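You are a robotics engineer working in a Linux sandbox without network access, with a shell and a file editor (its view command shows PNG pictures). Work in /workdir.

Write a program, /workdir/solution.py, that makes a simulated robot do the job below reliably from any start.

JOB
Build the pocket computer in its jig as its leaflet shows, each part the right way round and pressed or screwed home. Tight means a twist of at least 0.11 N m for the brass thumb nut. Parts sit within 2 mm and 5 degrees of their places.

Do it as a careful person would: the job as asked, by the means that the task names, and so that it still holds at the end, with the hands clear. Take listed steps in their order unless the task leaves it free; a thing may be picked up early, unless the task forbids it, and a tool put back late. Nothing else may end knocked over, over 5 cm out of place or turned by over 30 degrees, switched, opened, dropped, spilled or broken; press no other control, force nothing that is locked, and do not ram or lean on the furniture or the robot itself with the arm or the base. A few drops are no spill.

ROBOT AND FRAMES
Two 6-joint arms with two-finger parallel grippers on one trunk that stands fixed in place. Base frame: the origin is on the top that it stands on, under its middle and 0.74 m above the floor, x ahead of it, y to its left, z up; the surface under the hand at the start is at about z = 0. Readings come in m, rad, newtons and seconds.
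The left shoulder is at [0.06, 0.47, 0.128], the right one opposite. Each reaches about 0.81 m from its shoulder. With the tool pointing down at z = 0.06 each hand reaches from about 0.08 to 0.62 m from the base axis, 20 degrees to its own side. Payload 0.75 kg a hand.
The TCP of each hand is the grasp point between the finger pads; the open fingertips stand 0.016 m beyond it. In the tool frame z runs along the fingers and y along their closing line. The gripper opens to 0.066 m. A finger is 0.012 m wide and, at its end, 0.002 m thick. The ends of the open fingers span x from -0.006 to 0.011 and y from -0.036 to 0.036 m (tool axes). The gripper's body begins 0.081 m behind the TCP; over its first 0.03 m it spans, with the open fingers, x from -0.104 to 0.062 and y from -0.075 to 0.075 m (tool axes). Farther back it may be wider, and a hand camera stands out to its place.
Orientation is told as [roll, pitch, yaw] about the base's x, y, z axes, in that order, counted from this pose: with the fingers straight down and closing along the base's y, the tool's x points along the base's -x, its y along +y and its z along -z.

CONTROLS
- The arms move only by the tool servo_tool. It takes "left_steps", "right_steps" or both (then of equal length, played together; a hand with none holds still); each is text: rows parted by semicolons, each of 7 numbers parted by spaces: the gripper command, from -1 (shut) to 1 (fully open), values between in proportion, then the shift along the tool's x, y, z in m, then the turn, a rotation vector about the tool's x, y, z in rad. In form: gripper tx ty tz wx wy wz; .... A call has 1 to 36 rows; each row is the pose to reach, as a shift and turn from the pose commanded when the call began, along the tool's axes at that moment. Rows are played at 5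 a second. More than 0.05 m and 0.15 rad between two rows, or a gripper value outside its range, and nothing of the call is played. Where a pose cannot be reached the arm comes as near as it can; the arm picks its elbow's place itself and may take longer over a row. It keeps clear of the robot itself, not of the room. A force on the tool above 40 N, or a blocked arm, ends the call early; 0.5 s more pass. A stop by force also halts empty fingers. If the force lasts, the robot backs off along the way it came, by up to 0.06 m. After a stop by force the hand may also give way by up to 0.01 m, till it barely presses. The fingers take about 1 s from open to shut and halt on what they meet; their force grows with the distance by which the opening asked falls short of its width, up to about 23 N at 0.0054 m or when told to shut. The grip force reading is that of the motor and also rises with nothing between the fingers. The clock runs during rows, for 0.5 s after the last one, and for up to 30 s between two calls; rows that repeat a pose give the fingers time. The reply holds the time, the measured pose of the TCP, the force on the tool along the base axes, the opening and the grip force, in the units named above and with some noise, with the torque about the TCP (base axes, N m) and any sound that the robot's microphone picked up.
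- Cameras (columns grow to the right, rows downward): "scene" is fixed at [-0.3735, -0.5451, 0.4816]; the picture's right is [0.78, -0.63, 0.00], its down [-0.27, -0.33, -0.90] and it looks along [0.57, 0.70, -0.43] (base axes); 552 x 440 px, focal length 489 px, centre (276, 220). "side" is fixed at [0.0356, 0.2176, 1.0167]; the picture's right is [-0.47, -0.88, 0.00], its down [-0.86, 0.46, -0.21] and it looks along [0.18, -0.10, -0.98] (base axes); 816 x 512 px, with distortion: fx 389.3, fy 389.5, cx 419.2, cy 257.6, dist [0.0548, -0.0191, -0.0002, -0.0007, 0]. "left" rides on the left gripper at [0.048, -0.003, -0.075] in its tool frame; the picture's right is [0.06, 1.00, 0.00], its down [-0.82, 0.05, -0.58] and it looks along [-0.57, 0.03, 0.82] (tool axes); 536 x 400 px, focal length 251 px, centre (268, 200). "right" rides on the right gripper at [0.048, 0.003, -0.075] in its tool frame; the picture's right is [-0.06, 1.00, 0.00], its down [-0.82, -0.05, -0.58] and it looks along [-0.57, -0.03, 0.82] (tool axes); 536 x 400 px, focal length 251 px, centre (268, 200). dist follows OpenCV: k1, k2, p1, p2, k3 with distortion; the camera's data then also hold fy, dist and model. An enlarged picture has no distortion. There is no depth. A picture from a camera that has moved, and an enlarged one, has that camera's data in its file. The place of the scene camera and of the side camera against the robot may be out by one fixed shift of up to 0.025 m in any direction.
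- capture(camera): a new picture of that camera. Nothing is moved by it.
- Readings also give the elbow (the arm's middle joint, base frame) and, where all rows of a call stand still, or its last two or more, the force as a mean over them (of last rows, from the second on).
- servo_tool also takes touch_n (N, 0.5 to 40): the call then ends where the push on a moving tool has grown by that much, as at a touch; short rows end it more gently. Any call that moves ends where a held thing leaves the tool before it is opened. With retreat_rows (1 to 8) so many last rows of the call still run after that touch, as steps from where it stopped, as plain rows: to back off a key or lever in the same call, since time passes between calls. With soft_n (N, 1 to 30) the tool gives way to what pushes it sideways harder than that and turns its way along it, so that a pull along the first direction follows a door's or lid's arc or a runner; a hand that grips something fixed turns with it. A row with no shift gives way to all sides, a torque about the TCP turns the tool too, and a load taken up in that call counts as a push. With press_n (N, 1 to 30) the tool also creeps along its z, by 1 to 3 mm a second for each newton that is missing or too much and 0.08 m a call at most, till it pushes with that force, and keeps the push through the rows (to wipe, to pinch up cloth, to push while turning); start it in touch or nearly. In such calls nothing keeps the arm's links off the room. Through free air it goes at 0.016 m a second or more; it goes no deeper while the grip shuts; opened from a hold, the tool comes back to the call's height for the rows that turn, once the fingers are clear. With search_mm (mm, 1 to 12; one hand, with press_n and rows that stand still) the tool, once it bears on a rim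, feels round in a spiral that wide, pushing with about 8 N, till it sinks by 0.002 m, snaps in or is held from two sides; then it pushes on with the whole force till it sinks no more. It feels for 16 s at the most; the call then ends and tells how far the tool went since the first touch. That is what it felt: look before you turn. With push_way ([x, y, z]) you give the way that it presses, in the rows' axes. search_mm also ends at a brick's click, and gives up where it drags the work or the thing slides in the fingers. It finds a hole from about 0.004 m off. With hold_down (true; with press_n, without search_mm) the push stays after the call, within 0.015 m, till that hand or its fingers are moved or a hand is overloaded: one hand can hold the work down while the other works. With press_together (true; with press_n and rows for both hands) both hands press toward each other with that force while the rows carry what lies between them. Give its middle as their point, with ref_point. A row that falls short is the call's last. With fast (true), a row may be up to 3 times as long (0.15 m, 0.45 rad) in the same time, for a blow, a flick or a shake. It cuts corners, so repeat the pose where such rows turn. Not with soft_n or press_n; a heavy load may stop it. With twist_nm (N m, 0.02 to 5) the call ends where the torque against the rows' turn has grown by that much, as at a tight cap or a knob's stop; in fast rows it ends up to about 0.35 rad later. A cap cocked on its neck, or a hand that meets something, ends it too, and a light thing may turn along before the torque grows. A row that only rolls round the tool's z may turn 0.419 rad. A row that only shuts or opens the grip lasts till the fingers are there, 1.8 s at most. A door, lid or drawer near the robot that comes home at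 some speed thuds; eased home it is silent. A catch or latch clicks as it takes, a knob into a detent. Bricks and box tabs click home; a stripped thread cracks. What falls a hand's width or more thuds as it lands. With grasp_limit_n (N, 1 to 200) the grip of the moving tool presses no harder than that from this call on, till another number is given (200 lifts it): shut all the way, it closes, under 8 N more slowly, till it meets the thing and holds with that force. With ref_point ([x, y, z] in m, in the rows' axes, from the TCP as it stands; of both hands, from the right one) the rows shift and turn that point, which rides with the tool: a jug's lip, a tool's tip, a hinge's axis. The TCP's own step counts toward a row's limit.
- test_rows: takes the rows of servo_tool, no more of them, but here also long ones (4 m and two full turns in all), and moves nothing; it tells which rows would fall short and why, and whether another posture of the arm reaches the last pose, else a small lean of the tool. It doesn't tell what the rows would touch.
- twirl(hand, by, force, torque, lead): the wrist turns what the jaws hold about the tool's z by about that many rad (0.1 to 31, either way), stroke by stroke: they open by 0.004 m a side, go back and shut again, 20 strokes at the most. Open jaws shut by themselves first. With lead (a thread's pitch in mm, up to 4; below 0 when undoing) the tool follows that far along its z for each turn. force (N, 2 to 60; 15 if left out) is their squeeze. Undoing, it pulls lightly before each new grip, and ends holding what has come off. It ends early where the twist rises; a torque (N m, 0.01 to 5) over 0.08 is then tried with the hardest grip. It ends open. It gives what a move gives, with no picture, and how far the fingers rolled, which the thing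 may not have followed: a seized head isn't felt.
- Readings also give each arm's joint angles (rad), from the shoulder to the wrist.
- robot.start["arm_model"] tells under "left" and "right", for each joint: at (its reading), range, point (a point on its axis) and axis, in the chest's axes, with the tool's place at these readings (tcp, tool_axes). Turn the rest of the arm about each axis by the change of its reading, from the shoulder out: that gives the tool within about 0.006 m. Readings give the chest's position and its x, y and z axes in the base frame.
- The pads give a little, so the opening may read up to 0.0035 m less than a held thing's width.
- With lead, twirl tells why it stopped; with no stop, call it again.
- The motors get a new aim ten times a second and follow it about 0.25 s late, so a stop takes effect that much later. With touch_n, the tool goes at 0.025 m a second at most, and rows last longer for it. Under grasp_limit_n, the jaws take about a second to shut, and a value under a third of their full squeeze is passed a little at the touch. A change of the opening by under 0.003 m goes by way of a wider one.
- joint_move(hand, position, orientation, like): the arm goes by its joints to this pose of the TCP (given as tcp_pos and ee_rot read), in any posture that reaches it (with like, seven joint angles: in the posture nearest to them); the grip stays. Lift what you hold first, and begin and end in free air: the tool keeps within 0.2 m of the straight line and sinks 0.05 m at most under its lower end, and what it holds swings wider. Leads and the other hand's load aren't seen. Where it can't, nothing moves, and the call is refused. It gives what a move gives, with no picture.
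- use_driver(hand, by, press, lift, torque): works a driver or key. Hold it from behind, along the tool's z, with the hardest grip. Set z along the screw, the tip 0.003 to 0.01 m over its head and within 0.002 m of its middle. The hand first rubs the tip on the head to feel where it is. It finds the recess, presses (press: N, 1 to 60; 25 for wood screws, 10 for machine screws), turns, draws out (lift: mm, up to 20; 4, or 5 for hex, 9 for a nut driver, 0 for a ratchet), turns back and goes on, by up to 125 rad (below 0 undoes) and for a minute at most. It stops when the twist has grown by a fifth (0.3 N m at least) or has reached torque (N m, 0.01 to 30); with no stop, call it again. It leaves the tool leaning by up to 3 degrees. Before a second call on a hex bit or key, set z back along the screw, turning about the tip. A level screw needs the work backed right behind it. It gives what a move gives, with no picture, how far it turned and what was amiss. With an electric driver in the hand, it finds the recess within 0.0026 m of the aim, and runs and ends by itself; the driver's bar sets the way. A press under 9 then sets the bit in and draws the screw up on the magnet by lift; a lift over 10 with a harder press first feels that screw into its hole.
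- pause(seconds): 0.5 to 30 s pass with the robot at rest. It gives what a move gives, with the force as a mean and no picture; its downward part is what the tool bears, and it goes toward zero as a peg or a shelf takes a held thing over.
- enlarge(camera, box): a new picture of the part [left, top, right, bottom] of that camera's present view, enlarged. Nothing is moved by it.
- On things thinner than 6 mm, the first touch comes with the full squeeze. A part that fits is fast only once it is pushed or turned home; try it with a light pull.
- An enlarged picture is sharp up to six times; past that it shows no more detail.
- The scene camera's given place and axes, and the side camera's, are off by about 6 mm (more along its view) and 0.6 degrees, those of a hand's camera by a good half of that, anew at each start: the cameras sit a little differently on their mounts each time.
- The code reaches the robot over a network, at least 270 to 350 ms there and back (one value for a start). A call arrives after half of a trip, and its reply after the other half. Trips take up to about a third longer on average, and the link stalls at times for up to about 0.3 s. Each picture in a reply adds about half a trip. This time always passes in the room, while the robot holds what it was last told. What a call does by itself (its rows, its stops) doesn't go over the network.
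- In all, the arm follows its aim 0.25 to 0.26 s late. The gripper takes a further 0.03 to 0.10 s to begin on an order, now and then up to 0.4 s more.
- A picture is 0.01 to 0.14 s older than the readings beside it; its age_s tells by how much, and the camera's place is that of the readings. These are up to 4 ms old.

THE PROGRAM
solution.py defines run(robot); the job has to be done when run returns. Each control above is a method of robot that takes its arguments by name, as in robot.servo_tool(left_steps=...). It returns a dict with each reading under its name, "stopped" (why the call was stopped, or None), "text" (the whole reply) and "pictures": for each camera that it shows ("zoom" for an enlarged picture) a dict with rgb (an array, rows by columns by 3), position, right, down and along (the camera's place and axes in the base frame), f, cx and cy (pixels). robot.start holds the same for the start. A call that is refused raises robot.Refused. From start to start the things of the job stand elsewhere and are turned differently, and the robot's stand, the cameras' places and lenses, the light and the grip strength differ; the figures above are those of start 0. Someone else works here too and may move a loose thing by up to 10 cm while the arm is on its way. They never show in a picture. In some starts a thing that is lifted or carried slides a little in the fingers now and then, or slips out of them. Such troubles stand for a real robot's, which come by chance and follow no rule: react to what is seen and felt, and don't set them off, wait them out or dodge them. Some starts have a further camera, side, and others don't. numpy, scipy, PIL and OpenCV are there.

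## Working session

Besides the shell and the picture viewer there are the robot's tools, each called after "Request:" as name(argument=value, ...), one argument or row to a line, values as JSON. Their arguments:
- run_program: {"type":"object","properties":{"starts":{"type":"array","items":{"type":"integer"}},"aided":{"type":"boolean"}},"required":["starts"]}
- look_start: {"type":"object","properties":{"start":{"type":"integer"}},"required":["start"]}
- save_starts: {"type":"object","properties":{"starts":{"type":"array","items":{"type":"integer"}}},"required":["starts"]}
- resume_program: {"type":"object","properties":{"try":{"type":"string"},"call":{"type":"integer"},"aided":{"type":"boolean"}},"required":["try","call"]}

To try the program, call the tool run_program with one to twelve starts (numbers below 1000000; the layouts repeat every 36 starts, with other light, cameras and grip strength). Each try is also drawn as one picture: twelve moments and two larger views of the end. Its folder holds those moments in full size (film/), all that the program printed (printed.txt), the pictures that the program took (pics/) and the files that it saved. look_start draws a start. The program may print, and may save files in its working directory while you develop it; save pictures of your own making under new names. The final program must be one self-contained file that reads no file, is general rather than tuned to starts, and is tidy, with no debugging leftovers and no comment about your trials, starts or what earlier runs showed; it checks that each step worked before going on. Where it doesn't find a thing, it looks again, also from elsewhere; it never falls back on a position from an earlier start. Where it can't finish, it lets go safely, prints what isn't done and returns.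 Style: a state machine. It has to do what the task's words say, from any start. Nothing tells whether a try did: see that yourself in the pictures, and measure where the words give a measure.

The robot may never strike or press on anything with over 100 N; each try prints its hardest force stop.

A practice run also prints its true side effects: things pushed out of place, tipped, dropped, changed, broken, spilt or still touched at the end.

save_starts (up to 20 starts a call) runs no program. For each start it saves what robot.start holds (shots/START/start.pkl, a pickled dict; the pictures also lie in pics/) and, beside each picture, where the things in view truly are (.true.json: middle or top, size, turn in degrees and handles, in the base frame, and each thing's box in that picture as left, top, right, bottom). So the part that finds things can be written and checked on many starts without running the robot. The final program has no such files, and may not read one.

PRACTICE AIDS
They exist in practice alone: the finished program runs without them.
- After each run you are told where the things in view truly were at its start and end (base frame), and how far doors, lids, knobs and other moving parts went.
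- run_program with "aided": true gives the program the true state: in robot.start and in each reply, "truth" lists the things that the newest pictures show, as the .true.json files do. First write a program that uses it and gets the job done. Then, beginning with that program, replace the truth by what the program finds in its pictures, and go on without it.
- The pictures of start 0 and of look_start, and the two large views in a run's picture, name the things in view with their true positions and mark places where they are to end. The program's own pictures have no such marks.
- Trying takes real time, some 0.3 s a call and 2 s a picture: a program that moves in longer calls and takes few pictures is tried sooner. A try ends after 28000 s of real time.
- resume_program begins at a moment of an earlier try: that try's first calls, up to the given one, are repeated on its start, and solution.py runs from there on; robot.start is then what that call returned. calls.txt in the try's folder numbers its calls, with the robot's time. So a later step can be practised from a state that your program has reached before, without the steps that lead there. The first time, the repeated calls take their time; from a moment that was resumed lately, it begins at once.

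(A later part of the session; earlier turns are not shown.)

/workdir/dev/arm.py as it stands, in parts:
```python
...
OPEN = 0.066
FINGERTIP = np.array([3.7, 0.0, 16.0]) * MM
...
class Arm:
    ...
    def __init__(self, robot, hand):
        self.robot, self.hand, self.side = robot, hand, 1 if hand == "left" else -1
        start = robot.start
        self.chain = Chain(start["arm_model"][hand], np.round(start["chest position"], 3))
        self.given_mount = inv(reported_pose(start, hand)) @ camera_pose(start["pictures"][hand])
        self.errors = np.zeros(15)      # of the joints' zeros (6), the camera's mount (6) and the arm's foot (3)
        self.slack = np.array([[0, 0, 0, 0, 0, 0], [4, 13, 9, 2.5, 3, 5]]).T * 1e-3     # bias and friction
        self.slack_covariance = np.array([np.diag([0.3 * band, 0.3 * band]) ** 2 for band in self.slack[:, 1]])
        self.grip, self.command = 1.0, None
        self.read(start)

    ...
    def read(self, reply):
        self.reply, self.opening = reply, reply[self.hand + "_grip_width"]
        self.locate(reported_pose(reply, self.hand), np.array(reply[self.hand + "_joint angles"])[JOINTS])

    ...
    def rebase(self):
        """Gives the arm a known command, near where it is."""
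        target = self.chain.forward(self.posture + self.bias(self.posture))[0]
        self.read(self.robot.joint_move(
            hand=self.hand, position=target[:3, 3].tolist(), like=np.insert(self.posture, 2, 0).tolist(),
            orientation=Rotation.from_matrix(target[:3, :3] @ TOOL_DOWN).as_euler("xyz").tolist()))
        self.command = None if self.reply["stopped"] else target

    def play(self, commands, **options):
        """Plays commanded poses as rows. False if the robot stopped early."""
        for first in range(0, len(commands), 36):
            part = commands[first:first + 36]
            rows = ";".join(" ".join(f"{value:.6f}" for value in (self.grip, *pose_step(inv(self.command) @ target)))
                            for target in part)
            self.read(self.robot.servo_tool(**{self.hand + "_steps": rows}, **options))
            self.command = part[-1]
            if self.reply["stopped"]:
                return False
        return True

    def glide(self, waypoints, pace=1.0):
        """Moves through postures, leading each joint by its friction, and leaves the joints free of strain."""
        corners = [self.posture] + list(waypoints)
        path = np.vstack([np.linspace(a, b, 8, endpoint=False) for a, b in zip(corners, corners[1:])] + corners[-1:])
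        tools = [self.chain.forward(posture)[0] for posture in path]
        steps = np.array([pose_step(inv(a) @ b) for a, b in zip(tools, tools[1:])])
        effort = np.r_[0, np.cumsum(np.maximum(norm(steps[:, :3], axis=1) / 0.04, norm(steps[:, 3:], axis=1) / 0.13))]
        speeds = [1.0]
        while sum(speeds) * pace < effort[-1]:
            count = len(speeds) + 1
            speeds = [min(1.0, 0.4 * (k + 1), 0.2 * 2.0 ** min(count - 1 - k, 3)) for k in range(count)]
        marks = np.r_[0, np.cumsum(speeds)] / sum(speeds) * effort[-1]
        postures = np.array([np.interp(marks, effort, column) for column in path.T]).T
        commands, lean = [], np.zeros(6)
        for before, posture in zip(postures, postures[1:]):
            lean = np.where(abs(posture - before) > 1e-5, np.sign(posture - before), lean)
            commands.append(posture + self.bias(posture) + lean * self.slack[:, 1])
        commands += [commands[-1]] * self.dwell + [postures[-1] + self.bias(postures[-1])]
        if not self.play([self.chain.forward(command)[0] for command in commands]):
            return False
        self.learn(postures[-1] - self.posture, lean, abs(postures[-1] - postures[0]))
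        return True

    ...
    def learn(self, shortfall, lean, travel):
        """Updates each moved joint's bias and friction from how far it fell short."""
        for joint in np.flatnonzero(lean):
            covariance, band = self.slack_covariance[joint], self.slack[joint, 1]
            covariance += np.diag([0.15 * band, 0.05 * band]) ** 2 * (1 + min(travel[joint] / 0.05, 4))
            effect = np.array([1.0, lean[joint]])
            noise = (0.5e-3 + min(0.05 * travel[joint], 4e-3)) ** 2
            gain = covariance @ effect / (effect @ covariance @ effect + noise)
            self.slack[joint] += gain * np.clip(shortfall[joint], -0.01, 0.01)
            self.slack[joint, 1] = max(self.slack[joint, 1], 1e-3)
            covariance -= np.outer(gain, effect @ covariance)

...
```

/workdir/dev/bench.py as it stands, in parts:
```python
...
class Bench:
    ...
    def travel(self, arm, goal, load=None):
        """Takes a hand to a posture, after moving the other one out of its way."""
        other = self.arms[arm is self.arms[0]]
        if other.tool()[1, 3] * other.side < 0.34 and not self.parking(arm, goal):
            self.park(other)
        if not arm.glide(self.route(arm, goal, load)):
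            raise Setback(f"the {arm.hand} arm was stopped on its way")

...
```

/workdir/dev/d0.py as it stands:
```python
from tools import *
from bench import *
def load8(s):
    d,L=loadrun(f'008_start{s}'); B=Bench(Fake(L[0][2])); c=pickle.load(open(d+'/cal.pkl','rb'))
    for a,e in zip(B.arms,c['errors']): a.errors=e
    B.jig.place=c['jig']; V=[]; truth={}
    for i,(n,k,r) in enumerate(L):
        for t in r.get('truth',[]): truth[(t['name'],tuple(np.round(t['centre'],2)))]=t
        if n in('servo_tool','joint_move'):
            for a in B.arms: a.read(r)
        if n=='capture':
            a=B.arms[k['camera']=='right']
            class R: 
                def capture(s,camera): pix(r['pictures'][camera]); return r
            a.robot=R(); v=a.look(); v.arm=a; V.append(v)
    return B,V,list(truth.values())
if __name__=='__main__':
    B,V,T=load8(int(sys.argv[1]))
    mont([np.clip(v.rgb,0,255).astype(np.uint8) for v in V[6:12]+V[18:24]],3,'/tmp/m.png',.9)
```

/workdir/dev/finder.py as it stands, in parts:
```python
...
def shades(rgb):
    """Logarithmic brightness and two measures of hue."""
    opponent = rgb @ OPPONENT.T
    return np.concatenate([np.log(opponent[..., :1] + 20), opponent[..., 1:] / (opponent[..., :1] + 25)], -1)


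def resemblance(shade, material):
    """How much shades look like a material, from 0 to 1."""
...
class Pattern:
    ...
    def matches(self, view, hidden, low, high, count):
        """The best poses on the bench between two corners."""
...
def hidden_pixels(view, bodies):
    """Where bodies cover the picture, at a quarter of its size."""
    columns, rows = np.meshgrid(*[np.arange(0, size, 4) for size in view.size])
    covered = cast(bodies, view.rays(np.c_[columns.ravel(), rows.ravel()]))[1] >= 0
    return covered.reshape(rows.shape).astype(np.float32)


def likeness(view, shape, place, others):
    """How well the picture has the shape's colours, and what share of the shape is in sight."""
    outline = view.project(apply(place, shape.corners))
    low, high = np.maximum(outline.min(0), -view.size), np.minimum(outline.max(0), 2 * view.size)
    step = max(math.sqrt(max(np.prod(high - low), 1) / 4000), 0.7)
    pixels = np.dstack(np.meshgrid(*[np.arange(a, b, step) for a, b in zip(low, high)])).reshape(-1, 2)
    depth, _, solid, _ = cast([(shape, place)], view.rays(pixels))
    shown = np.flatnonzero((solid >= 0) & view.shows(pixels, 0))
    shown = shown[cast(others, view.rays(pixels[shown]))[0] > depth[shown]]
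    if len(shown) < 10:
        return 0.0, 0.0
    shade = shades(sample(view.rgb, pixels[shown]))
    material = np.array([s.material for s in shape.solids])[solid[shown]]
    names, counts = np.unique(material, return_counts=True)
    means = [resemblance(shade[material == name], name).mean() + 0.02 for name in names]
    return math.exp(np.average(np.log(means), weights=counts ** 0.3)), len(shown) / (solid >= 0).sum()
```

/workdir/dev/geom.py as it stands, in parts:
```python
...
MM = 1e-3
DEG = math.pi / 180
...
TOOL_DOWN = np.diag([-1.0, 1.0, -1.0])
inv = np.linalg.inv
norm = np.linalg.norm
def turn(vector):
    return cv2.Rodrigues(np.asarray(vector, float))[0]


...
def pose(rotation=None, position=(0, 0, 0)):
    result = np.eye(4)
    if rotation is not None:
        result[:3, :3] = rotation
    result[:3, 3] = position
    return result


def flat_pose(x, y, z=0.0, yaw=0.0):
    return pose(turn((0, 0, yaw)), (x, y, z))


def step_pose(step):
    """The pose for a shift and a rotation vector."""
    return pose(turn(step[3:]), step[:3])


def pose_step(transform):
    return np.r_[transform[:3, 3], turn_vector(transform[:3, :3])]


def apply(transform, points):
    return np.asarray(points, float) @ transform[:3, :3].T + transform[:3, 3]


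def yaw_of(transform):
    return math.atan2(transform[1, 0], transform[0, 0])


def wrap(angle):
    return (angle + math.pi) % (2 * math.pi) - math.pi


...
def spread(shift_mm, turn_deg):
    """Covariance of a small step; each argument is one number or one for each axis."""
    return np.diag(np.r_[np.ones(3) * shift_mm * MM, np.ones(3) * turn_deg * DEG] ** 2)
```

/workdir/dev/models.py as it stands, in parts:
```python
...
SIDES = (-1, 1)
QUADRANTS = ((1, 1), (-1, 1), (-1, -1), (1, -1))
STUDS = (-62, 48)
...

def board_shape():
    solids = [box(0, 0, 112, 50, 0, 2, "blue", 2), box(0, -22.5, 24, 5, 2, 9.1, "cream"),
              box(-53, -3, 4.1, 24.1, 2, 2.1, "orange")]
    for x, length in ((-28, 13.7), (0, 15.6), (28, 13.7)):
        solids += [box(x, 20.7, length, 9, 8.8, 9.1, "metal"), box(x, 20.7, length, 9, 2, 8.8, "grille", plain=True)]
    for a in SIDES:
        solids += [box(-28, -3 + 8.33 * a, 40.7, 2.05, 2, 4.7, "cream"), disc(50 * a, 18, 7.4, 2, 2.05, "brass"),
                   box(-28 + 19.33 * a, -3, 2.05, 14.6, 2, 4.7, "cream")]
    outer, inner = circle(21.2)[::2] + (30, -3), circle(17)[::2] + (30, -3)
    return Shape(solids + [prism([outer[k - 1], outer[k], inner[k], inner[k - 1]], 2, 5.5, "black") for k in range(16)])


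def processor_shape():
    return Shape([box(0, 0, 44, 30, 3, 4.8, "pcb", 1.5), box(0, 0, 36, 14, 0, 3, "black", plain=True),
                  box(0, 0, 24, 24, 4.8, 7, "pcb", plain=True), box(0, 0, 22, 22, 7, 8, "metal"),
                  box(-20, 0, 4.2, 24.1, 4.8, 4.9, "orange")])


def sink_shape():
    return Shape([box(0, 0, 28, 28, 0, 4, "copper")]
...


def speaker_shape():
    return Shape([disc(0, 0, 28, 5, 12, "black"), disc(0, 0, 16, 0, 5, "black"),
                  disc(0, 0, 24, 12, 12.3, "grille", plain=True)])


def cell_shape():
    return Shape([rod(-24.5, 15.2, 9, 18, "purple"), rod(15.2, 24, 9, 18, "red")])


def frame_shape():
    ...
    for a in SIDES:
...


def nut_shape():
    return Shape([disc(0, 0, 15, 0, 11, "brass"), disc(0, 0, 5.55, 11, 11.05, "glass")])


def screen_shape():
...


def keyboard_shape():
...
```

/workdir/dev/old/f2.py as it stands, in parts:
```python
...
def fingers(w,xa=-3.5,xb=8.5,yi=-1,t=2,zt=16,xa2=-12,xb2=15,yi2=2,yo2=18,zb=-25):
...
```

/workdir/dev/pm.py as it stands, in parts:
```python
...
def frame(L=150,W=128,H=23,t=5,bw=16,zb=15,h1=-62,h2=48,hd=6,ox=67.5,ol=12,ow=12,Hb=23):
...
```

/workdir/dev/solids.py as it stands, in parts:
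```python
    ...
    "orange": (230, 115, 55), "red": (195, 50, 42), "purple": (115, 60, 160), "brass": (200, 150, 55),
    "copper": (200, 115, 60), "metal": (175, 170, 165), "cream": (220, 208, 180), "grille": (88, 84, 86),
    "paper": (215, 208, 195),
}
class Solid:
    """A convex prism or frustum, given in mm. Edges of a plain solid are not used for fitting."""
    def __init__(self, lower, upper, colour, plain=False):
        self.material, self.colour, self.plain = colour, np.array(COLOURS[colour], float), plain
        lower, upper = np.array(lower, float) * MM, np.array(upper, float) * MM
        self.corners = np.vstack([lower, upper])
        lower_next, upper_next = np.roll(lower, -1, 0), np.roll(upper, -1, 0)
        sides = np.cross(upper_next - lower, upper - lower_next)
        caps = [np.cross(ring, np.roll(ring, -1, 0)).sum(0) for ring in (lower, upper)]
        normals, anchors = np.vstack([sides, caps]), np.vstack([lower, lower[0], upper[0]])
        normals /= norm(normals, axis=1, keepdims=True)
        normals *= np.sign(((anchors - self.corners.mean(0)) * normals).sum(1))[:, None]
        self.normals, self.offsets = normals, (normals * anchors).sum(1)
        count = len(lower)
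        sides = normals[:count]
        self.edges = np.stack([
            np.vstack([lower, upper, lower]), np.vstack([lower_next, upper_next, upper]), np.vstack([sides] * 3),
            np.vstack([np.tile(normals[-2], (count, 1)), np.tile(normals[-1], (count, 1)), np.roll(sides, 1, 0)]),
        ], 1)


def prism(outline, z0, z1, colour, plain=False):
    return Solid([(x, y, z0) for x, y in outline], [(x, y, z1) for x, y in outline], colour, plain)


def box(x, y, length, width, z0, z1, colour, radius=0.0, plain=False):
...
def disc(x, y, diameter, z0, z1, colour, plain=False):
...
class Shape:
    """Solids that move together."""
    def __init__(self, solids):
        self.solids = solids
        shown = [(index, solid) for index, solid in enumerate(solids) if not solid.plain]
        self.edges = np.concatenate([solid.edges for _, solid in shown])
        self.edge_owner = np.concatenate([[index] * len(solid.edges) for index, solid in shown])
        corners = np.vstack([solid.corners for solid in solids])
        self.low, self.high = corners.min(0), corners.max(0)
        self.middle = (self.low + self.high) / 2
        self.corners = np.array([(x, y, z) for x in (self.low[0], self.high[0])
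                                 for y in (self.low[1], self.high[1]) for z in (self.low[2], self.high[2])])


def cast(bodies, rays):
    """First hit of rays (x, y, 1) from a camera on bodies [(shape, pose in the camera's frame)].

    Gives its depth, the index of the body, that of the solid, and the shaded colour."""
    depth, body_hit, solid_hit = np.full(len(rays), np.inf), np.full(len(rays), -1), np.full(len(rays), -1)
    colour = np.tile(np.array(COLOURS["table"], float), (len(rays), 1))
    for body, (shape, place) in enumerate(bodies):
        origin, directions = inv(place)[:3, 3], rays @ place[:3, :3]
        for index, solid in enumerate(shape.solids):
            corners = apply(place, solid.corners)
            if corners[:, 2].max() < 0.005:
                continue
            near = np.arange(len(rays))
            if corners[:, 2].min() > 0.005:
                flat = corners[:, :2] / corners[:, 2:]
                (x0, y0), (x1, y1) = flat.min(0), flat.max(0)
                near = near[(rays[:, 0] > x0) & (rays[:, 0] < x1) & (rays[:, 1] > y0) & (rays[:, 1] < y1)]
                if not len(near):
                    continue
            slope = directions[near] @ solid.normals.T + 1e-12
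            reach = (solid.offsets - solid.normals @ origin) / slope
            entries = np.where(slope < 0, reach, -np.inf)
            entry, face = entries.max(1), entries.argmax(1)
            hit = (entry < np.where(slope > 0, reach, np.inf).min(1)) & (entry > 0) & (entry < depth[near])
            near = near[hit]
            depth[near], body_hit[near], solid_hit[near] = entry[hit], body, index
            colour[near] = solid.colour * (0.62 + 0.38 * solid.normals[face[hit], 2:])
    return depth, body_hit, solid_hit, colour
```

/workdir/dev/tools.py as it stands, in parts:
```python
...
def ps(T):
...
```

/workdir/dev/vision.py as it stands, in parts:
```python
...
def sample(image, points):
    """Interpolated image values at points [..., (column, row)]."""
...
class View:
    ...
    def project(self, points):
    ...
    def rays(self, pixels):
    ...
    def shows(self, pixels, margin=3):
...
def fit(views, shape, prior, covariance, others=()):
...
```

View /tmp/m.png

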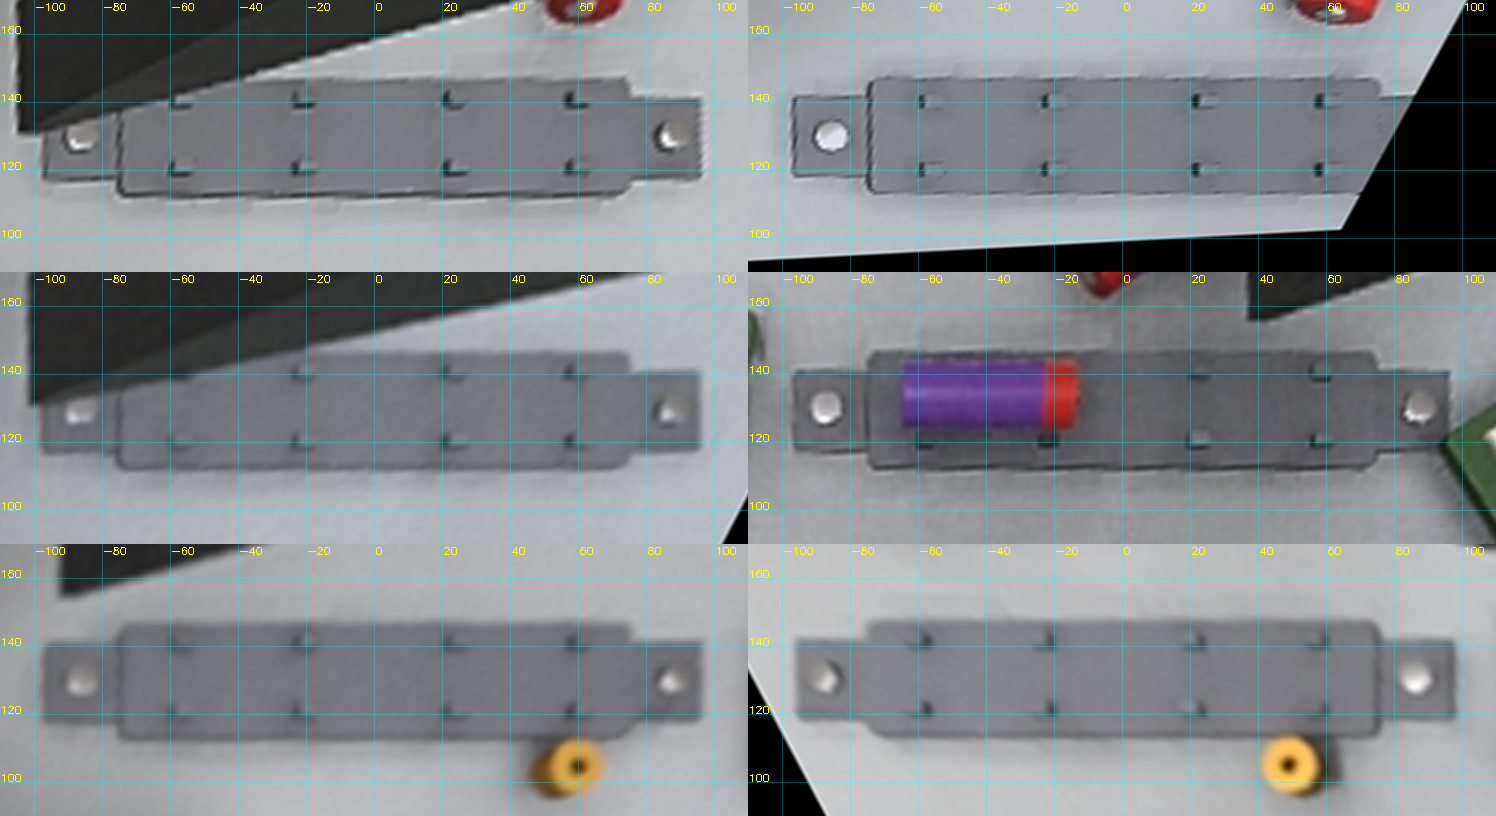

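```bash
cd /workdir/dev; python - <<'E'
import re
s=open('solids.py').read()
s=s.replace('''        lower, upper = np.array(lower, float) * MM, np.array(upper, float) * MM
        self.corners''','''        lower, upper = np.array(lower, float) * MM, np.array(upper, float) * MM
        self.corners''')
s=s.replace('''        ], 1)


def prism''','''        ], 1)

    def moved(self, place):
        return Solid(*np.split(apply(place, self.corners) / MM, 2), self.material, self.plain)


def prism''')
s=s.replace('''                                 for y in (self.low[1], self.high[1]) for z in (self.low[2], self.high[2])])
''','''                                 for y in (self.low[1], self.high[1]) for z in (self.low[2], self.high[2])])

    def distance(self, points, enough=0.02):
        """About the least distance of points from the shape, up to `enough`."""
        points = points[(np.maximum(self.low - points, points - self.high) < enough).all(1)]
        if not len(points):
            return enough
        return min(enough, *((points @ solid.normals.T - solid.offsets).max(1).min() for solid in self.solids))


def rays_towards(corners, rays, among):
    """Those of the rays that may hit a body with these corners."""
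    if corners[:, 2].max() < 0.005:
        return among[:0]
    if corners[:, 2].min() < 0.005:
        return among
    flat = corners[:, :2] / corners[:, 2:]
    (x0, y0), (x1, y1), (x, y) = flat.min(0), flat.max(0), rays[among, :2].T
    return among[(x > x0) & (x < x1) & (y > y0) & (y < y1)]
''')
a=s.index("        origin, directions = inv(place)"); b=s.index("            slope = ")
s=s[:a]+'''        among = rays_towards(apply(place, shape.corners), rays, np.arange(len(rays)))
        origin, directions = inv(place)[:3, 3], rays @ place[:3, :3]
        for index, solid in enumerate(shape.solids if len(among) else ()):
            near = rays_towards(apply(place, solid.corners), rays, among)
            if not len(near):
                continue
'''+s[b:]
open('solids.py','w').write(s)
s=open('models.py').read()
s=s.replace('''def board_shape''','''def rack_shape():
    """The cell rack, in the jig's frame."""
    solids = [box(0, 130, 150, 34, 0, 4, "jig", 3), box(0, 130, 196, 24, 0, 3.8, "jig")]
    solids += [box(x * a, 130 + 10 * b, 4, 2, 4, 8, "jig") for x in (22, 58) for a, b in QUADRANTS]
    return Shape(solids + [disc(87 * a, 130, 8.6, 3.8, 6.4, "metal") for a in SIDES])


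def board_shape''')
open('models.py','w').write(s)
s=open('arm.py').read()
a=s.index("    def play("); b=s.index("    def glide(")
s=s[:a]+'''    def send(self, steps, **options):
        """Plays rows that are given from the present command on. False if the robot stopped early."""
        rows = ";".join(" ".join(f"{value:.6f}" for value in (self.grip, *step)) for step in steps)
        self.read(self.robot.servo_tool(**{self.hand + "_steps": rows}, **options))
        if self.reply["stopped"] or options:
            self.command = None
        elif self.command is not None:
            self.command = self.command @ step_pose(steps[-1])
        return not self.reply["stopped"]

    def play(self, commands):
        return all(self.send([pose_step(inv(self.command) @ target) for target in commands[first:first + 36]])
                   for first in range(0, len(commands), 36))

    def ask_opening(self, width):
        self.grip = float(np.clip(2 * width / OPEN - 1, -1, 1))

    def set_opening(self, width):
        self.ask_opening(width)
        self.send(np.zeros((2, 6)))

'''+s[b:]
s=s.replace('''        corners = [self.posture] + list(waypoints)
''','''        if self.command is None:
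            self.rebase()
        corners = [self.posture] + list(waypoints)
''')
s=s.replace('''            covariance += np.diag([0.15 * band, 0.05 * band]) ** 2 * (1 + min(travel[joint] / 0.05, 4))
''','''            covariance += np.diag([(0.04 + min(travel[joint], 0.25)) * band, 0.02 * band]) ** 2
''').replace("noise = (0.5e-3 + min(0.05 * travel[joint], 4e-3)) ** 2","noise = (2.5e-3 + min(0.02 * travel[joint], 3e-3)) ** 2")
s=s.replace("np.diag([0.3 * band, 0.3 * band])","np.diag([0.3 * band, 0.2 * band])").replace("[4, 13, 9, 2.5, 3, 5]","[3.5, 11.5, 9, 2.5, 2, 5]")
open('arm.py','w').write(s)
E
cat > parts.py <<'E'
from bench import *

# ---------------------------------------------------------------------------- the parts and their seats


class Hold:
    """A way to hold a part: the tool's pose in the part's frame, and the width between the fingers."""

    def __init__(self, x, y, z, yaw, width, tilt, cost):
        rotation = turn((0, tilt * DEG, 0)) @ TOOL_DOWN
        self.tool = (flat_pose(x * MM, y * MM, (z + 5 * math.sin(abs(tilt) * DEG)) * MM, yaw * DEG)
                     @ pose(rotation, -rotation @ FINGERTIP))
        self.width, self.tilt, self.cost = width * MM, tilt, cost + (tilt / 12) ** 2


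class Part(Thing):
    """A part to be built in.

    `seat` is its place in the jig and `clear` the height above that at which it is still free, in mm.
    Each grip is where the fingertips go on it, the yaw of the tool, the width there and a cost."""

    def __init__(self, name, shape, seat, clear, grips, period=2 * math.pi):
        super().__init__(name, shape, period)
        self.seat, self.clear = flat_pose(*np.array(seat) * MM), clear * MM
        self.holds = [Hold(x, y, z, yaw + flip, width, tilt, cost) for x, y, z, yaw, width, cost in grips
                      for flip in (0, 180) for tilt in (0, 10, -10, 20, -20, 30, -30)]
        self.built_in, self.doubt = None, None
        self.play = (5, 5, 3), (0.7, 0.7, 4 if period > 0.5 else 0.01)

    def turns(self):
        """The turns that leave the part as it is."""
        return [flat_pose(0, 0, 0, yaw) for yaw in np.arange(0, 6.28, self.period)]


def kit():
    """The parts in the leaflet's order."""
    any_way = 15 * DEG
    cells = [Part("lithium cell", cell_shape(), (x, -33, 10.9), 15.5, [(0, 0, 3, 0, 18, 0)]) for x in (-28, 28)]
    for cell in cells:
        cell.play = (5, 5, 4), (0.01, 8, 5)
    return [
        Part("main board", board_shape(), (0, 30, 12.9), 7.5, [(0, 0, 0, 0, 50, 0)]),
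        Part("processor module", processor_shape(), (-28, 27, 14.9), 3, [(0, 0, 1.5, 90, 44, 0)]),
        Part("copper heat sink", sink_shape(), (-28, 27, 22.9), 2, [(0, 0, 1, 0, 28, 0), (0, 0, 1, 90, 28, 0)], 90 * DEG),
        Part("round speaker", speaker_shape(), (30, 27, 14.9), 4, [(0, 0, 5, 90, 28, 0)], any_way),
        *cells,
        Part("middle frame", frame_shape(), (0, 0, 8.9), 15, [(0, 0, 16, 0, 16, 0)]),
        *[Part("brass thumb nut", nut_shape(), (x, 0, 31.9), 9.5, [(0, 0, 2.5, 0, 15, 0)], any_way) for x in STUDS],
        Part("screen unit", screen_shape(), (0, 36, 27.9), 4.5, [(0, 0, 5, 0, 56, 0)]),
        Part("keyboard unit", keyboard_shape(), (0, -36, 27.1), 5, [(0, 0, 5.5, 0, 56, 0)]),
    ]
E
cat > seeing.py <<'E'
from parts import *

# ---------------------------------------------------------------------------- keeping track of the parts

WORK_AREA = np.array([(-0.12, -0.52), (0.64, 0.52)])
LEAFLET_SLOPE = np.array([0, 0.5, 0.866])


def ruling(views, places):
    """How clearly the leaflet's thin printed lines show, for each of its possible places."""
    rows = [(x, 0, 0) + LEAFLET_SLOPE * h for h in (6, 93, 180, 267) for x in np.linspace(-190, 190, 20)]
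    columns = [(x, 0, 0) + LEAFLET_SLOPE * h for x in np.linspace(-201, 201, 5) for h in np.linspace(15, 260, 16)]
    points = np.array(rows + columns) * MM
    across = np.array([LEAFLET_SLOPE] * len(rows) + [(1, 0, 0)] * len(columns)) * 4 * MM
    total = np.zeros(len(places))
    for view in views:
        grey = np.log(cv2.GaussianBlur(view.image[..., 0], (0, 0), 0.7).clip(1) + 10)
        grey[cv2.resize(hidden_pixels(view, [view.fingers]), view.size) > 0] = 0
        grey[[0, -1]], grey[:, [0, -1]] = 0, 0
        seen = inv(view.place) @ places
        rotations, shifts = seen[:, :3, :3].transpose(0, 2, 1), seen[:, None, :3, 3]
        left, line, right = (sample(grey, view.project((points + k * across) @ rotations + shifts))[..., 0]
                             for k in (-1, 0, 1))
        darker, lighter = np.minimum(left, right), np.maximum(left, right)
        total += ((np.clip(darker - line, 0, 0.04) - np.clip(line - lighter, 0, 0.04)) * (darker > 4.9)).sum(1)
    return total / 0.04


class Lookout(Bench):
    """Finds the parts and follows them from picture to picture."""

    def __init__(self, robot):
        super().__init__(robot)
        self.parts, self.rack = kit(), rack_shape()
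        self.assembly = self.jig.shape

    def bodies(self, without=None):
        """The shapes and places of all that is known to lie on the bench."""
        bodies = [(self.assembly, self.jig.place), (self.rack, self.jig.place)]
        bodies += [(thing.shape, thing.place) for thing in self.parts
                   if thing.place is not None and thing.built_in is None and thing is not without]
        return bodies + [(self.leaflet.shape, self.leaflet.place)] * (self.leaflet.place is not None)

    def scenery(self, view, without=None):
        return [(shape, inv(view.place) @ place) for shape, place in self.bodies(without)] + [view.fingers]

    def find_leaflet(self, views):
        def best(place, xs, ys, yaws, count=1):
            places = np.array([place @ flat_pose(x * MM, y * MM, 0, yaw * DEG) for x in xs for y in ys for yaw in yaws])
            scores = ruling(views, places)
            return [(scores[k], places[k]) for k in np.argsort(-scores)[:count]]

        rough = best(self.jig.place, [0], range(130, 330, 2), np.arange(-12, 12.1, 0.75), 6)
        _, place = max((best(place, range(-220, 220, 2), [0], [0])[0] for _, place in rough), key=lambda c: c[0])
        score, place = best(place, range(-6, 7, 2), range(-8, 9, 2), np.arange(-2, 2.1, 0.5))[0]
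        self.leaflet.score = score
        if score > 60:
            self.leaflet.place = place

    def examine(self, view, part, place, doubt):
        """Fits a part near a place. Gives a score for it being there, from 0 to 1, and the fit."""
        prior, others = inv(view.place) @ place, self.scenery(view, part)
        found = fit([view], part.shape, prior, doubt, others)
        like, shown = likeness(view, part.shape, found.place, others)
        found.like, found.shown = like, shown
        return math.sqrt(found.support * like) * min(1.0, shown / 0.25, found.count / 15), found

    def adopt(self, view, part, found):
        part.place, part.doubt = view.place @ found.place, 4 * found.covariance + spread(0.05, 0.01)

    def discover(self, part, views, area=WORK_AREA):
        """Searches pictures for a part. False if it is in none of them."""
        candidates = []
        for view in views:
            fixed = self.scenery(view, part)
            hidden = hidden_pixels(view, fixed)
            reach = 0.06 + 0.6 * view.place[2, 3]
            low, high = np.maximum(view.place[:2, 3] - reach, area[0]), np.minimum(view.place[:2, 3] + reach, area[1])
            if (low < high).all():
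                candidates += [(score, view, place) for score, place in part.pattern.matches(view, hidden, low, high, 2)]
        results = []
        for score, view, place in sorted(candidates, key=lambda c: -c[0])[:5]:
            for flip in (0, math.pi) if part.period > math.pi else (0,):
                results.append((*self.examine(view, part, place @ flat_pose(0, 0, 0, flip), spread(*part.play)), view))
        self.results = results
        score, found, view = max(results, key=lambda result: result[0], default=(0, None, None))
        if score < 0.6:
            return False
        self.adopt(view, part, found)
        return True
E
cat > d5.py <<'E'
import d0
from d0 import *
from seeing import *
d0.Bench=Lookout
for s in map(int,sys.argv[1:]):
    B,V,T=load8(s); V=V[6:12]+V[18:24]; t0=time.time()
    B.find_leaflet(V[2:6]+V[8:]); print(s,ps(inv(B.jig.place)@B.leaflet.place),B.leaflet.score)
    for p in sorted(B.parts,key=lambda p:-p.pattern.radius):
        ok=B.discover(p,V)
        tr=[t for t in T if t['name']==p.name]
        def err(pl):
            t=min(tr,key=lambda t:norm(t['centre'][:2]-pl[:2,3])); return np.r_[(pl[:2,3]-t['centre'][:2])/MM,wrap((yaw_of(pl)-t['yaw']*DEG)*2*math.pi/p.period)/DEG*p.period/2/math.pi]
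        R=[(round(sc,2),round(f.support,2),round(f.like,2),f.count,err(v.place@f.place)) for sc,f,v in B.results]
        good=[r for r in R if norm(r[4][:2])<15 and abs(r[4][2])<15]; bad=[r for r in R if not(norm(r[4][:2])<15 and abs(r[4][2])<15)]
        print('  ',p.name[:12].ljust(12),ok,*[str(max(X,key=lambda r:r[0],default=None)).replace('array','').replace('np.float64','') for X in (good,bad)])
    print(time.time()-t0)
E
python d5.py 0 1 4 > /tmp/a.txt & python d5.py 14 21 30 > /tmp/b.txt; wait; cat /tmp/a.txt /tmp/b.txt
```

```text
0 [ 97.97 227.43   0.     0.     0.    -2.  ] 206.7708007991314
   middle frame True (0.96, 0.98, 0.95, 297, ([1.25, 1.81, 0.22])) (0.71, 0.89, 0.56, 233, ([   1.6 ,    1.84, -179.68]))
   screen unit  True (0.95, 0.97, 0.94, 170, ([1.52, 4.13, 0.7 ])) (0.85, 0.84, 0.87, 100, ([   5.79,    3.02, -179.21]))
   keyboard uni True (0.94, 0.99, 0.9, 135, ([5.14, 2.43, 0.26])) (0.9, 0.99, 0.81, 128, ([   5.01,    2.61, -179.79]))
   main board   True (0.78, 0.88, 0.7, 89, ([6.72, 4.17, 0.4 ])) (0.37, 0.49, 0.28, 82, ([  6.07,   4.04, 179.93]))
   processor mo True (0.96, 1.0, 0.92, 78, ([7.44, 4.74, 0.12])) (0.61, 0.66, 0.57, 79, ([   7.41,    4.67, -179.7 ]))
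   lithium cell True (0.95, 1.0, 0.91, 17, ([2.61, 3.65, 0.58])) (0.49, 0.64, 0.43, 14, ([  2.51,   3.82, 179.41]))
   lithium cell False None (0.5, 0.5, 0.49, 18, ([-229.45, -425.04,   59.8 ]))
   copper heat  True (0.93, 0.94, 0.93, 63, ([3.16, 0.96, 0.16])) (0.27, 0.16, 0.47, 68, ([105.57,  -8.62, -14.42]))
   round speake False (0.0, 0.0, 0.98, 0, ([5.76, 1.16, 5.  ])) (0.3, 0.18, 0.92, 11, ([-111.35,  304.01,    5.  ]))
   brass thumb  False (0.47, 0.82, 0.26, 17, ([ 3.83,  3.39, -1.  ])) None
   brass thumb  False (0.47, 0.82, 0.26, 17, ([ 3.83,  3.39, -1.  ])) None
32.763341188430786
1 [ 14.   220.37   0.     0.     0.     1.5 ] 187.11671829223633
   middle frame True (0.93, 0.9, 0.96, 315, ([-2.46,  3.95,  0.29])) (0.72, 0.88, 0.59, 281, ([  -1.64,    3.66, -179.75]))
   screen unit  True (0.95, 0.98, 0.91, 172, ([-0.9 ,  6.74,  1.12])) (0.71, 0.66, 0.77, 170, ([   1.75,    6.91, -178.87]))
   keyboard uni True (0.96, 1.0, 0.93, 151, ([6.69, 2.93, 0.51])) (0.95, 1.0, 0.91, 158, ([   5.59,    2.81, -179.47]))
   main board   True (0.77, 0.87, 0.67, 117, ([4.07, 3.73, 0.87])) (0.38, 0.39, 0.36, 51, ([-16.61, -38.39, -11.48]))
   processor mo True (0.92, 1.0, 0.85, 71, ([2.53, 2.99, 0.41])) (0.62, 0.69, 0.56, 70, ([   2.42,    2.93, -179.44]))
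   lithium cell True (0.96, 1.0, 0.93, 16, ([-0.82,  1.81, -3.12])) (0.43, 0.38, 0.49, 16, ([  -0.91,    2.28, -174.25]))
   lithium cell True (0.95, 1.0, 0.9, 23, ([-3.82,  6.94,  0.76])) (0.68, 0.59, 0.77, 22, ([-4.18,  4.5 , 15.76]))
   copper heat  True (0.89, 0.79, 1.0, 29, ([3.34, 3.6 , 0.91])) None
   round speake False (0.33, 1.0, 0.98, 5, ([ 2.43,  3.27, -2.  ])) (0.49, 0.42, 0.9, 12, ([ -5.9 , 136.86,  -2.  ]))
   brass thumb  False (0.42, 0.79, 0.26, 14, ([3.38, 3.98, 3.  ])) (0.3, 0.33, 0.26, 24, ([ 160.8 , -213.99,   -2.  ]))
   brass thumb  False (0.42, 0.79, 0.26, 14, ([3.38, 3.98, 3.  ])) (0.3, 0.33, 0.26, 24, ([ 160.8 , -213.99,   -2.  ]))
35.28673982620239
4 [  0.  228.    0.    0.    0.    1.5] 221.92352265119553
   middle frame True (0.97, 0.98, 0.96, 275, ([-8.63,  2.35,  0.77])) (0.72, 0.86, 0.6, 274, ([  -8.64,    2.33, -179.19]))
   screen unit  True (0.93, 0.95, 0.92, 177, ([-8.14,  3.49,  0.24])) (0.68, 0.61, 0.75, 183, ([  -8.  ,    3.51, -179.8 ]))
   keyboard uni True (0.91, 0.94, 0.89, 157, ([-6.29,  5.1 ,  0.47])) (0.86, 0.97, 0.77, 156, ([  -6.84,    3.96, -179.41]))
   main board   True (0.75, 0.89, 0.64, 97, ([-7.02,  2.87, -0.12])) (0.35, 0.43, 0.28, 88, ([ -7.09,   2.77, 179.81]))
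   processor mo True (0.9, 0.94, 0.86, 34, ([-7.39,  2.78,  1.37])) (0.54, 0.64, 0.45, 70, ([ -6.44,   3.04, 178.75]))
   lithium cell True (0.92, 0.95, 0.89, 22, ([-9.84,  3.22,  0.9 ])) (0.52, 0.56, 0.49, 16, ([-15.99,   2.21, 178.08]))
   lithium cell True (0.91, 1.0, 0.82, 15, ([-14.61,   2.58,  -1.83])) (0.52, 0.56, 0.49, 16, ([-15.99,   2.21, 178.08]))
   copper heat  True (0.91, 0.83, 0.98, 18, ([-7.02,  4.29,  1.05])) (0.3, 0.19, 0.48, 27, ([-171.72,   90.04,   35.29]))
   round speake True (0.71, 1.0, 0.95, 11, ([-7.23,  2.37, -7.  ])) (0.42, 0.36, 0.91, 11, ([-199.64,  151.47,   -7.  ]))
   brass thumb  False (0.42, 0.71, 0.24, 17, ([-7.3 ,  2.86,  3.  ])) (0.27, 0.28, 0.26, 18, ([ -32.47, -315.8 ,   -3.  ]))
   brass thumb  False (0.42, 0.71, 0.24, 17, ([-7.3 ,  2.86,  3.  ])) (0.27, 0.28, 0.26, 18, ([ -32.47, -315.8 ,   -3.  ]))
35.73209047317505
14 [-52.13 218.54   0.     0.     0.     6.5 ] 149.782957136631
   middle frame True (0.94, 0.96, 0.92, 288, ([ 7.12, -0.4 , -0.27])) (0.73, 0.89, 0.6, 292, ([  7.13,  -0.41, 179.72]))
   screen unit  True (0.96, 0.99, 0.93, 168, ([8.23, 1.53, 0.06])) (0.78, 0.76, 0.8, 167, ([ 11.99,   3.68, 179.96]))
   keyboard uni True (0.95, 1.0, 0.9, 165, ([ 5.83, -0.55,  0.26])) (0.93, 0.99, 0.87, 150, ([   5.16,   -0.82, -179.82]))
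   main board   True (0.76, 0.98, 0.59, 43, ([ 7.35,  1.4 , -0.91])) (0.33, 0.25, 0.43, 68, ([-15.39, -42.78, 178.78]))
   processor mo True (0.91, 0.97, 0.85, 29, ([ 5.84,  0.73, -0.65])) (0.51, 0.6, 0.44, 73, ([   5.46,    1.21, -179.07]))
   lithium cell True (0.82, 0.83, 0.81, 23, ([ 6.16, -0.2 , -0.3 ])) (0.41, 0.4, 0.42, 25, ([  5.9 ,   0.32, 178.77]))
   lithium cell True (0.82, 1.0, 0.89, 13, ([ 4.46, -3.49, -6.47])) (0.34, 0.25, 0.47, 16, ([  4.67,  -1.88, 179.15]))
   copper heat  True (0.8, 0.66, 0.96, 32, ([ 6.58, -0.51, -2.3 ])) (0.29, 0.17, 0.49, 24, ([-184.06, -217.9 ,   18.13]))
   round speake False (0.26, 1.0, 0.94, 4, ([6.75, 0.41, 6.  ])) (0.36, 0.5, 0.91, 8, ([-186.51,  329.71,    6.  ]))
   brass thumb  False (0.46, 0.8, 0.26, 15, ([ 5.65, -0.65,  3.  ])) None
   brass thumb  False (0.46, 0.8, 0.26, 15, ([ 5.65, -0.65,  3.  ])) None
31.694388389587402
21 [-36.   231.53   0.     0.     0.     1.25] 185.2905385196209
   middle frame True (0.98, 1.0, 0.96, 256, ([7.03, 1.72, 0.22])) (0.81, 0.95, 0.69, 258, ([   7.04,    1.7 , -179.76]))
   screen unit  True (0.94, 0.98, 0.9, 114, ([ 8.04,  2.95, -0.38])) (0.77, 0.76, 0.78, 116, ([ 10.07,  -0.41, 179.72]))
   keyboard uni True (0.93, 1.0, 0.86, 143, ([ 8.13,  0.04, -0.06])) (0.87, 1.0, 0.75, 144, ([   8.49,   -0.86, -179.89]))
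   main board   True (0.7, 0.83, 0.59, 69, ([5.57, 4.61, 0.08])) (0.36, 0.38, 0.35, 96, ([   6.88,    3.69, -179.99]))
   processor mo True (0.91, 0.96, 0.86, 27, ([ 6.1 , -0.39,  1.34])) (0.47, 0.43, 0.53, 28, ([   6.36,   -0.8 , -177.99]))
   lithium cell True (0.96, 1.0, 0.92, 18, ([ 9.17, -0.42, -0.28])) (0.54, 0.68, 0.42, 19, ([  8.88,  -0.82, 179.96]))
   lithium cell True (0.94, 1.0, 0.87, 16, ([ 7.22,  3.59, -1.17])) (0.42, 0.46, 0.52, 13, ([-230.37, -363.82,   27.14]))
   copper heat  True (0.93, 0.9, 0.95, 21, ([ 6.52,  1.64, -1.37])) (0.0, 0.0, 0.51, 5, ([-132.99, -352.17,  -14.48]))
   round speake False (0.26, 1.0, 0.95, 4, ([ 7.36,  2.56, -3.  ])) (0.41, 0.4, 0.93, 10, ([-227.3 ,  189.16,   -3.  ]))
   brass thumb  False (0.44, 0.86, 0.26, 14, ([ 7.24,  2.85, -3.  ])) (0.28, 0.31, 0.25, 26, ([ 107.  , -227.28,   -3.  ]))
   brass thumb  False (0.44, 0.86, 0.26, 14, ([ 7.24,  2.85, -3.  ])) (0.28, 0.31, 0.25, 26, ([ 107.  , -227.28,   -3.  ]))
34.75260353088379
30 [ -6. 228.   0.   0.   0.  -2.] 184.33345779776573
   middle frame True (0.9, 0.94, 0.86, 233, ([ 3.26,  1.73, -0.42])) (0.7, 0.93, 0.54, 218, ([  3.17,   1.61, 179.59]))
   screen unit  True (0.94, 0.97, 0.91, 172, ([ 3.85, -0.09,  0.37])) (0.7, 0.63, 0.77, 164, ([   7.69,   -0.03, -179.67]))
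   keyboard uni True (0.96, 1.0, 0.92, 113, ([5.1 , 3.82, 0.33])) (0.89, 0.99, 0.8, 106, ([   4.98,    3.19, -179.57]))
   main board   True (0.83, 0.97, 0.7, 71, ([ 3.66, -1.46, -0.11])) (0.33, 0.4, 0.27, 73, ([  3.08,  -1.59, 179.85]))
   processor mo True (0.96, 1.0, 0.92, 59, ([ 3.38, -0.74, -0.7 ])) (0.6, 0.64, 0.57, 58, ([  3.27,  -0.79, 179.03]))
   lithium cell True (0.95, 1.0, 0.9, 19, ([2.66, 0.98, 2.14])) (0.56, 0.67, 0.47, 18, ([   2.53,    1.43, -177.84]))
   lithium cell True (0.91, 0.89, 0.93, 18, ([ 2.78,  0.31, -5.3 ])) (0.39, 0.5, 0.47, 12, ([  0.79,   0.08, 174.94]))
   copper heat  True (0.85, 0.79, 0.92, 48, ([ 3.37, -0.07, -0.7 ])) (0.45, 0.33, 0.61, 48, ([446.78, 575.61,  31.56]))
   round speake False (0.46, 1.0, 0.98, 7, ([4.53, 0.77, 5.  ])) (0.34, 0.3, 0.89, 10, ([-265.26,  240.57,    5.  ]))
   brass thumb  False (0.45, 0.8, 0.26, 15, ([3.28, 0.9 , 0.  ])) (0.3, 0.35, 0.25, 20, ([ -38.7 , -274.33,    2.  ]))
   brass thumb  False (0.45, 0.8, 0.26, 15, ([3.28, 0.9 , 0.  ])) (0.3, 0.35, 0.25, 20, ([ -38.7 , -274.33,    2.  ]))
35.38755941390991
```

```bash
cd /workdir/dev; python - <<'E'
s=open('models.py').read()
s=s.replace('''    return Shape([disc(0, 0, 28, 5, 12, "black"), disc(0, 0, 16, 0, 5, "black"),
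                  disc(0, 0, 24, 12, 12.3, "grille", plain=True)])''','''    return Shape([disc(0, 0, 28, 5, 12, "grille"), disc(0, 0, 16, 0, 5, "black")])''')
s=s.replace('disc(0, 0, 5.55, 11, 11.05, "glass")','disc(0, 0, 5.55, 11, 11.05, "bore")')
open('models.py','w').write(s)
s=open('solids.py').read()
s=s.replace('"paper": (215, 208, 195),','"paper": (215, 208, 195), "bore": (95, 68, 25),').replace('"grille": (88, 84, 86)','"grille": (76, 73, 75)')
open('solids.py','w').write(s)
s=open('finder.py').read()
s=s.replace('''    means = [resemblance(shade[material == name], name).mean() + 0.02 for name in names]
    return math.exp(np.average(np.log(means), weights=counts ** 0.3)), len(shown) / (solid >= 0).sum()''','''    means = [resemblance(shade[material == name], name).mean() + 0.1 for name in names]
    weights = counts ** 0.5 * np.minimum(counts * step ** 2 / 60, 1)
    return math.exp(np.average(np.log(means), weights=weights)) - 0.1, len(shown) / (solid >= 0).sum()


def facing(view, shape, place, others):
    """From 1 where a shape's orange or red mark shows on the expected side, to -1 where it shows on the other."""
    marks = [solid for solid in shape.solids if solid.material in ("orange", "red")]
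    if not marks:
        return 1.0
    middle = np.r_[marks[0].corners.mean(0)[:2], marks[0].corners[:, 2].max()]
    votes = []
    for side in (1, -1):
        points = apply(place, (middle + [(x, y, 0) for x in (-MM, 0, MM) for y in (-MM, 0, MM)]) * (side, side, 1))
        pixels = view.project(points)
        if view.shows(pixels).all() and (cast(others, view.rays(pixels))[0] > points[:, 2]).all():
            redness = shades(sample(view.rgb, pixels))[:, 1].mean()
            votes.append(side * np.clip((redness - 0.2) / 0.12, -1, 1))
    return np.mean(votes) if votes else 0.0''')
open('finder.py','w').write(s)
s=open('seeing.py').read()
s=s.replace('''        found.like, found.shown = like, shown
        return math.sqrt(found.support * like) * min(1.0, shown / 0.25, found.count / 15), found''','''        found.like, found.shown = like, shown
        found.facing = facing(view, part.shape, found.place, others)
        amount = min(1.0, shown / 0.25, found.count / 10)
        return math.sqrt(found.support * like) * amount * (0.8 + 0.2 * found.facing), found''')
s=s.replace('''        results = []
''','''        taken = [other.place[:2, 3] for other in self.parts if other is not part and other.place is not None]
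        candidates = [c for c in candidates if all(norm(c[2][:2, 3] - spot) > 0.014 for spot in taken)]
        results = []
''')
open('seeing.py','w').write(s)
E
sed -i 's/round(f.like,2),f.count/round(f.like,2),round(f.facing,1),f.count/' d5.py
python d5.py 0 1 4 > /tmp/a.txt & python d5.py 14 21 30 > /tmp/b.txt; wait; cat /tmp/a.txt /tmp/b.txt | tr -d '()[]' | tr -s ' '| sort -s -k1,1 | cut -c1-130; python d0.py 0
```

```text
0 97.97 227.43 0. 0. 0. -2. 206.7708007991314
14 -52.13 218.54 0. 0. 0. 6.5 149.782957136631Traceback (most recent call last):
  File "/workdir/dev/d5.py", line 14, in <module>
    good=[r for r in R if norm(r[4][:2])<15 and abs(r[4][2])<15]; bad=[r for r in R if not(norm(r[4][:2])<15 and abs(r[4][2])<15)]
                               ~~~~^^^^
TypeError: 'int' object is not subscriptable
Traceback (most recent call last):
  File "/workdir/dev/d5.py", line 14, in <module>
    good=[r for r in R if norm(r[4][:2])<15 and abs(r[4][2])<15]; bad=[r for r in R if not(norm(r[4][:2])<15 and abs(r[4][2])<15)]
                               ~~~~^^^^
TypeError: 'int' object is not subscriptable
```

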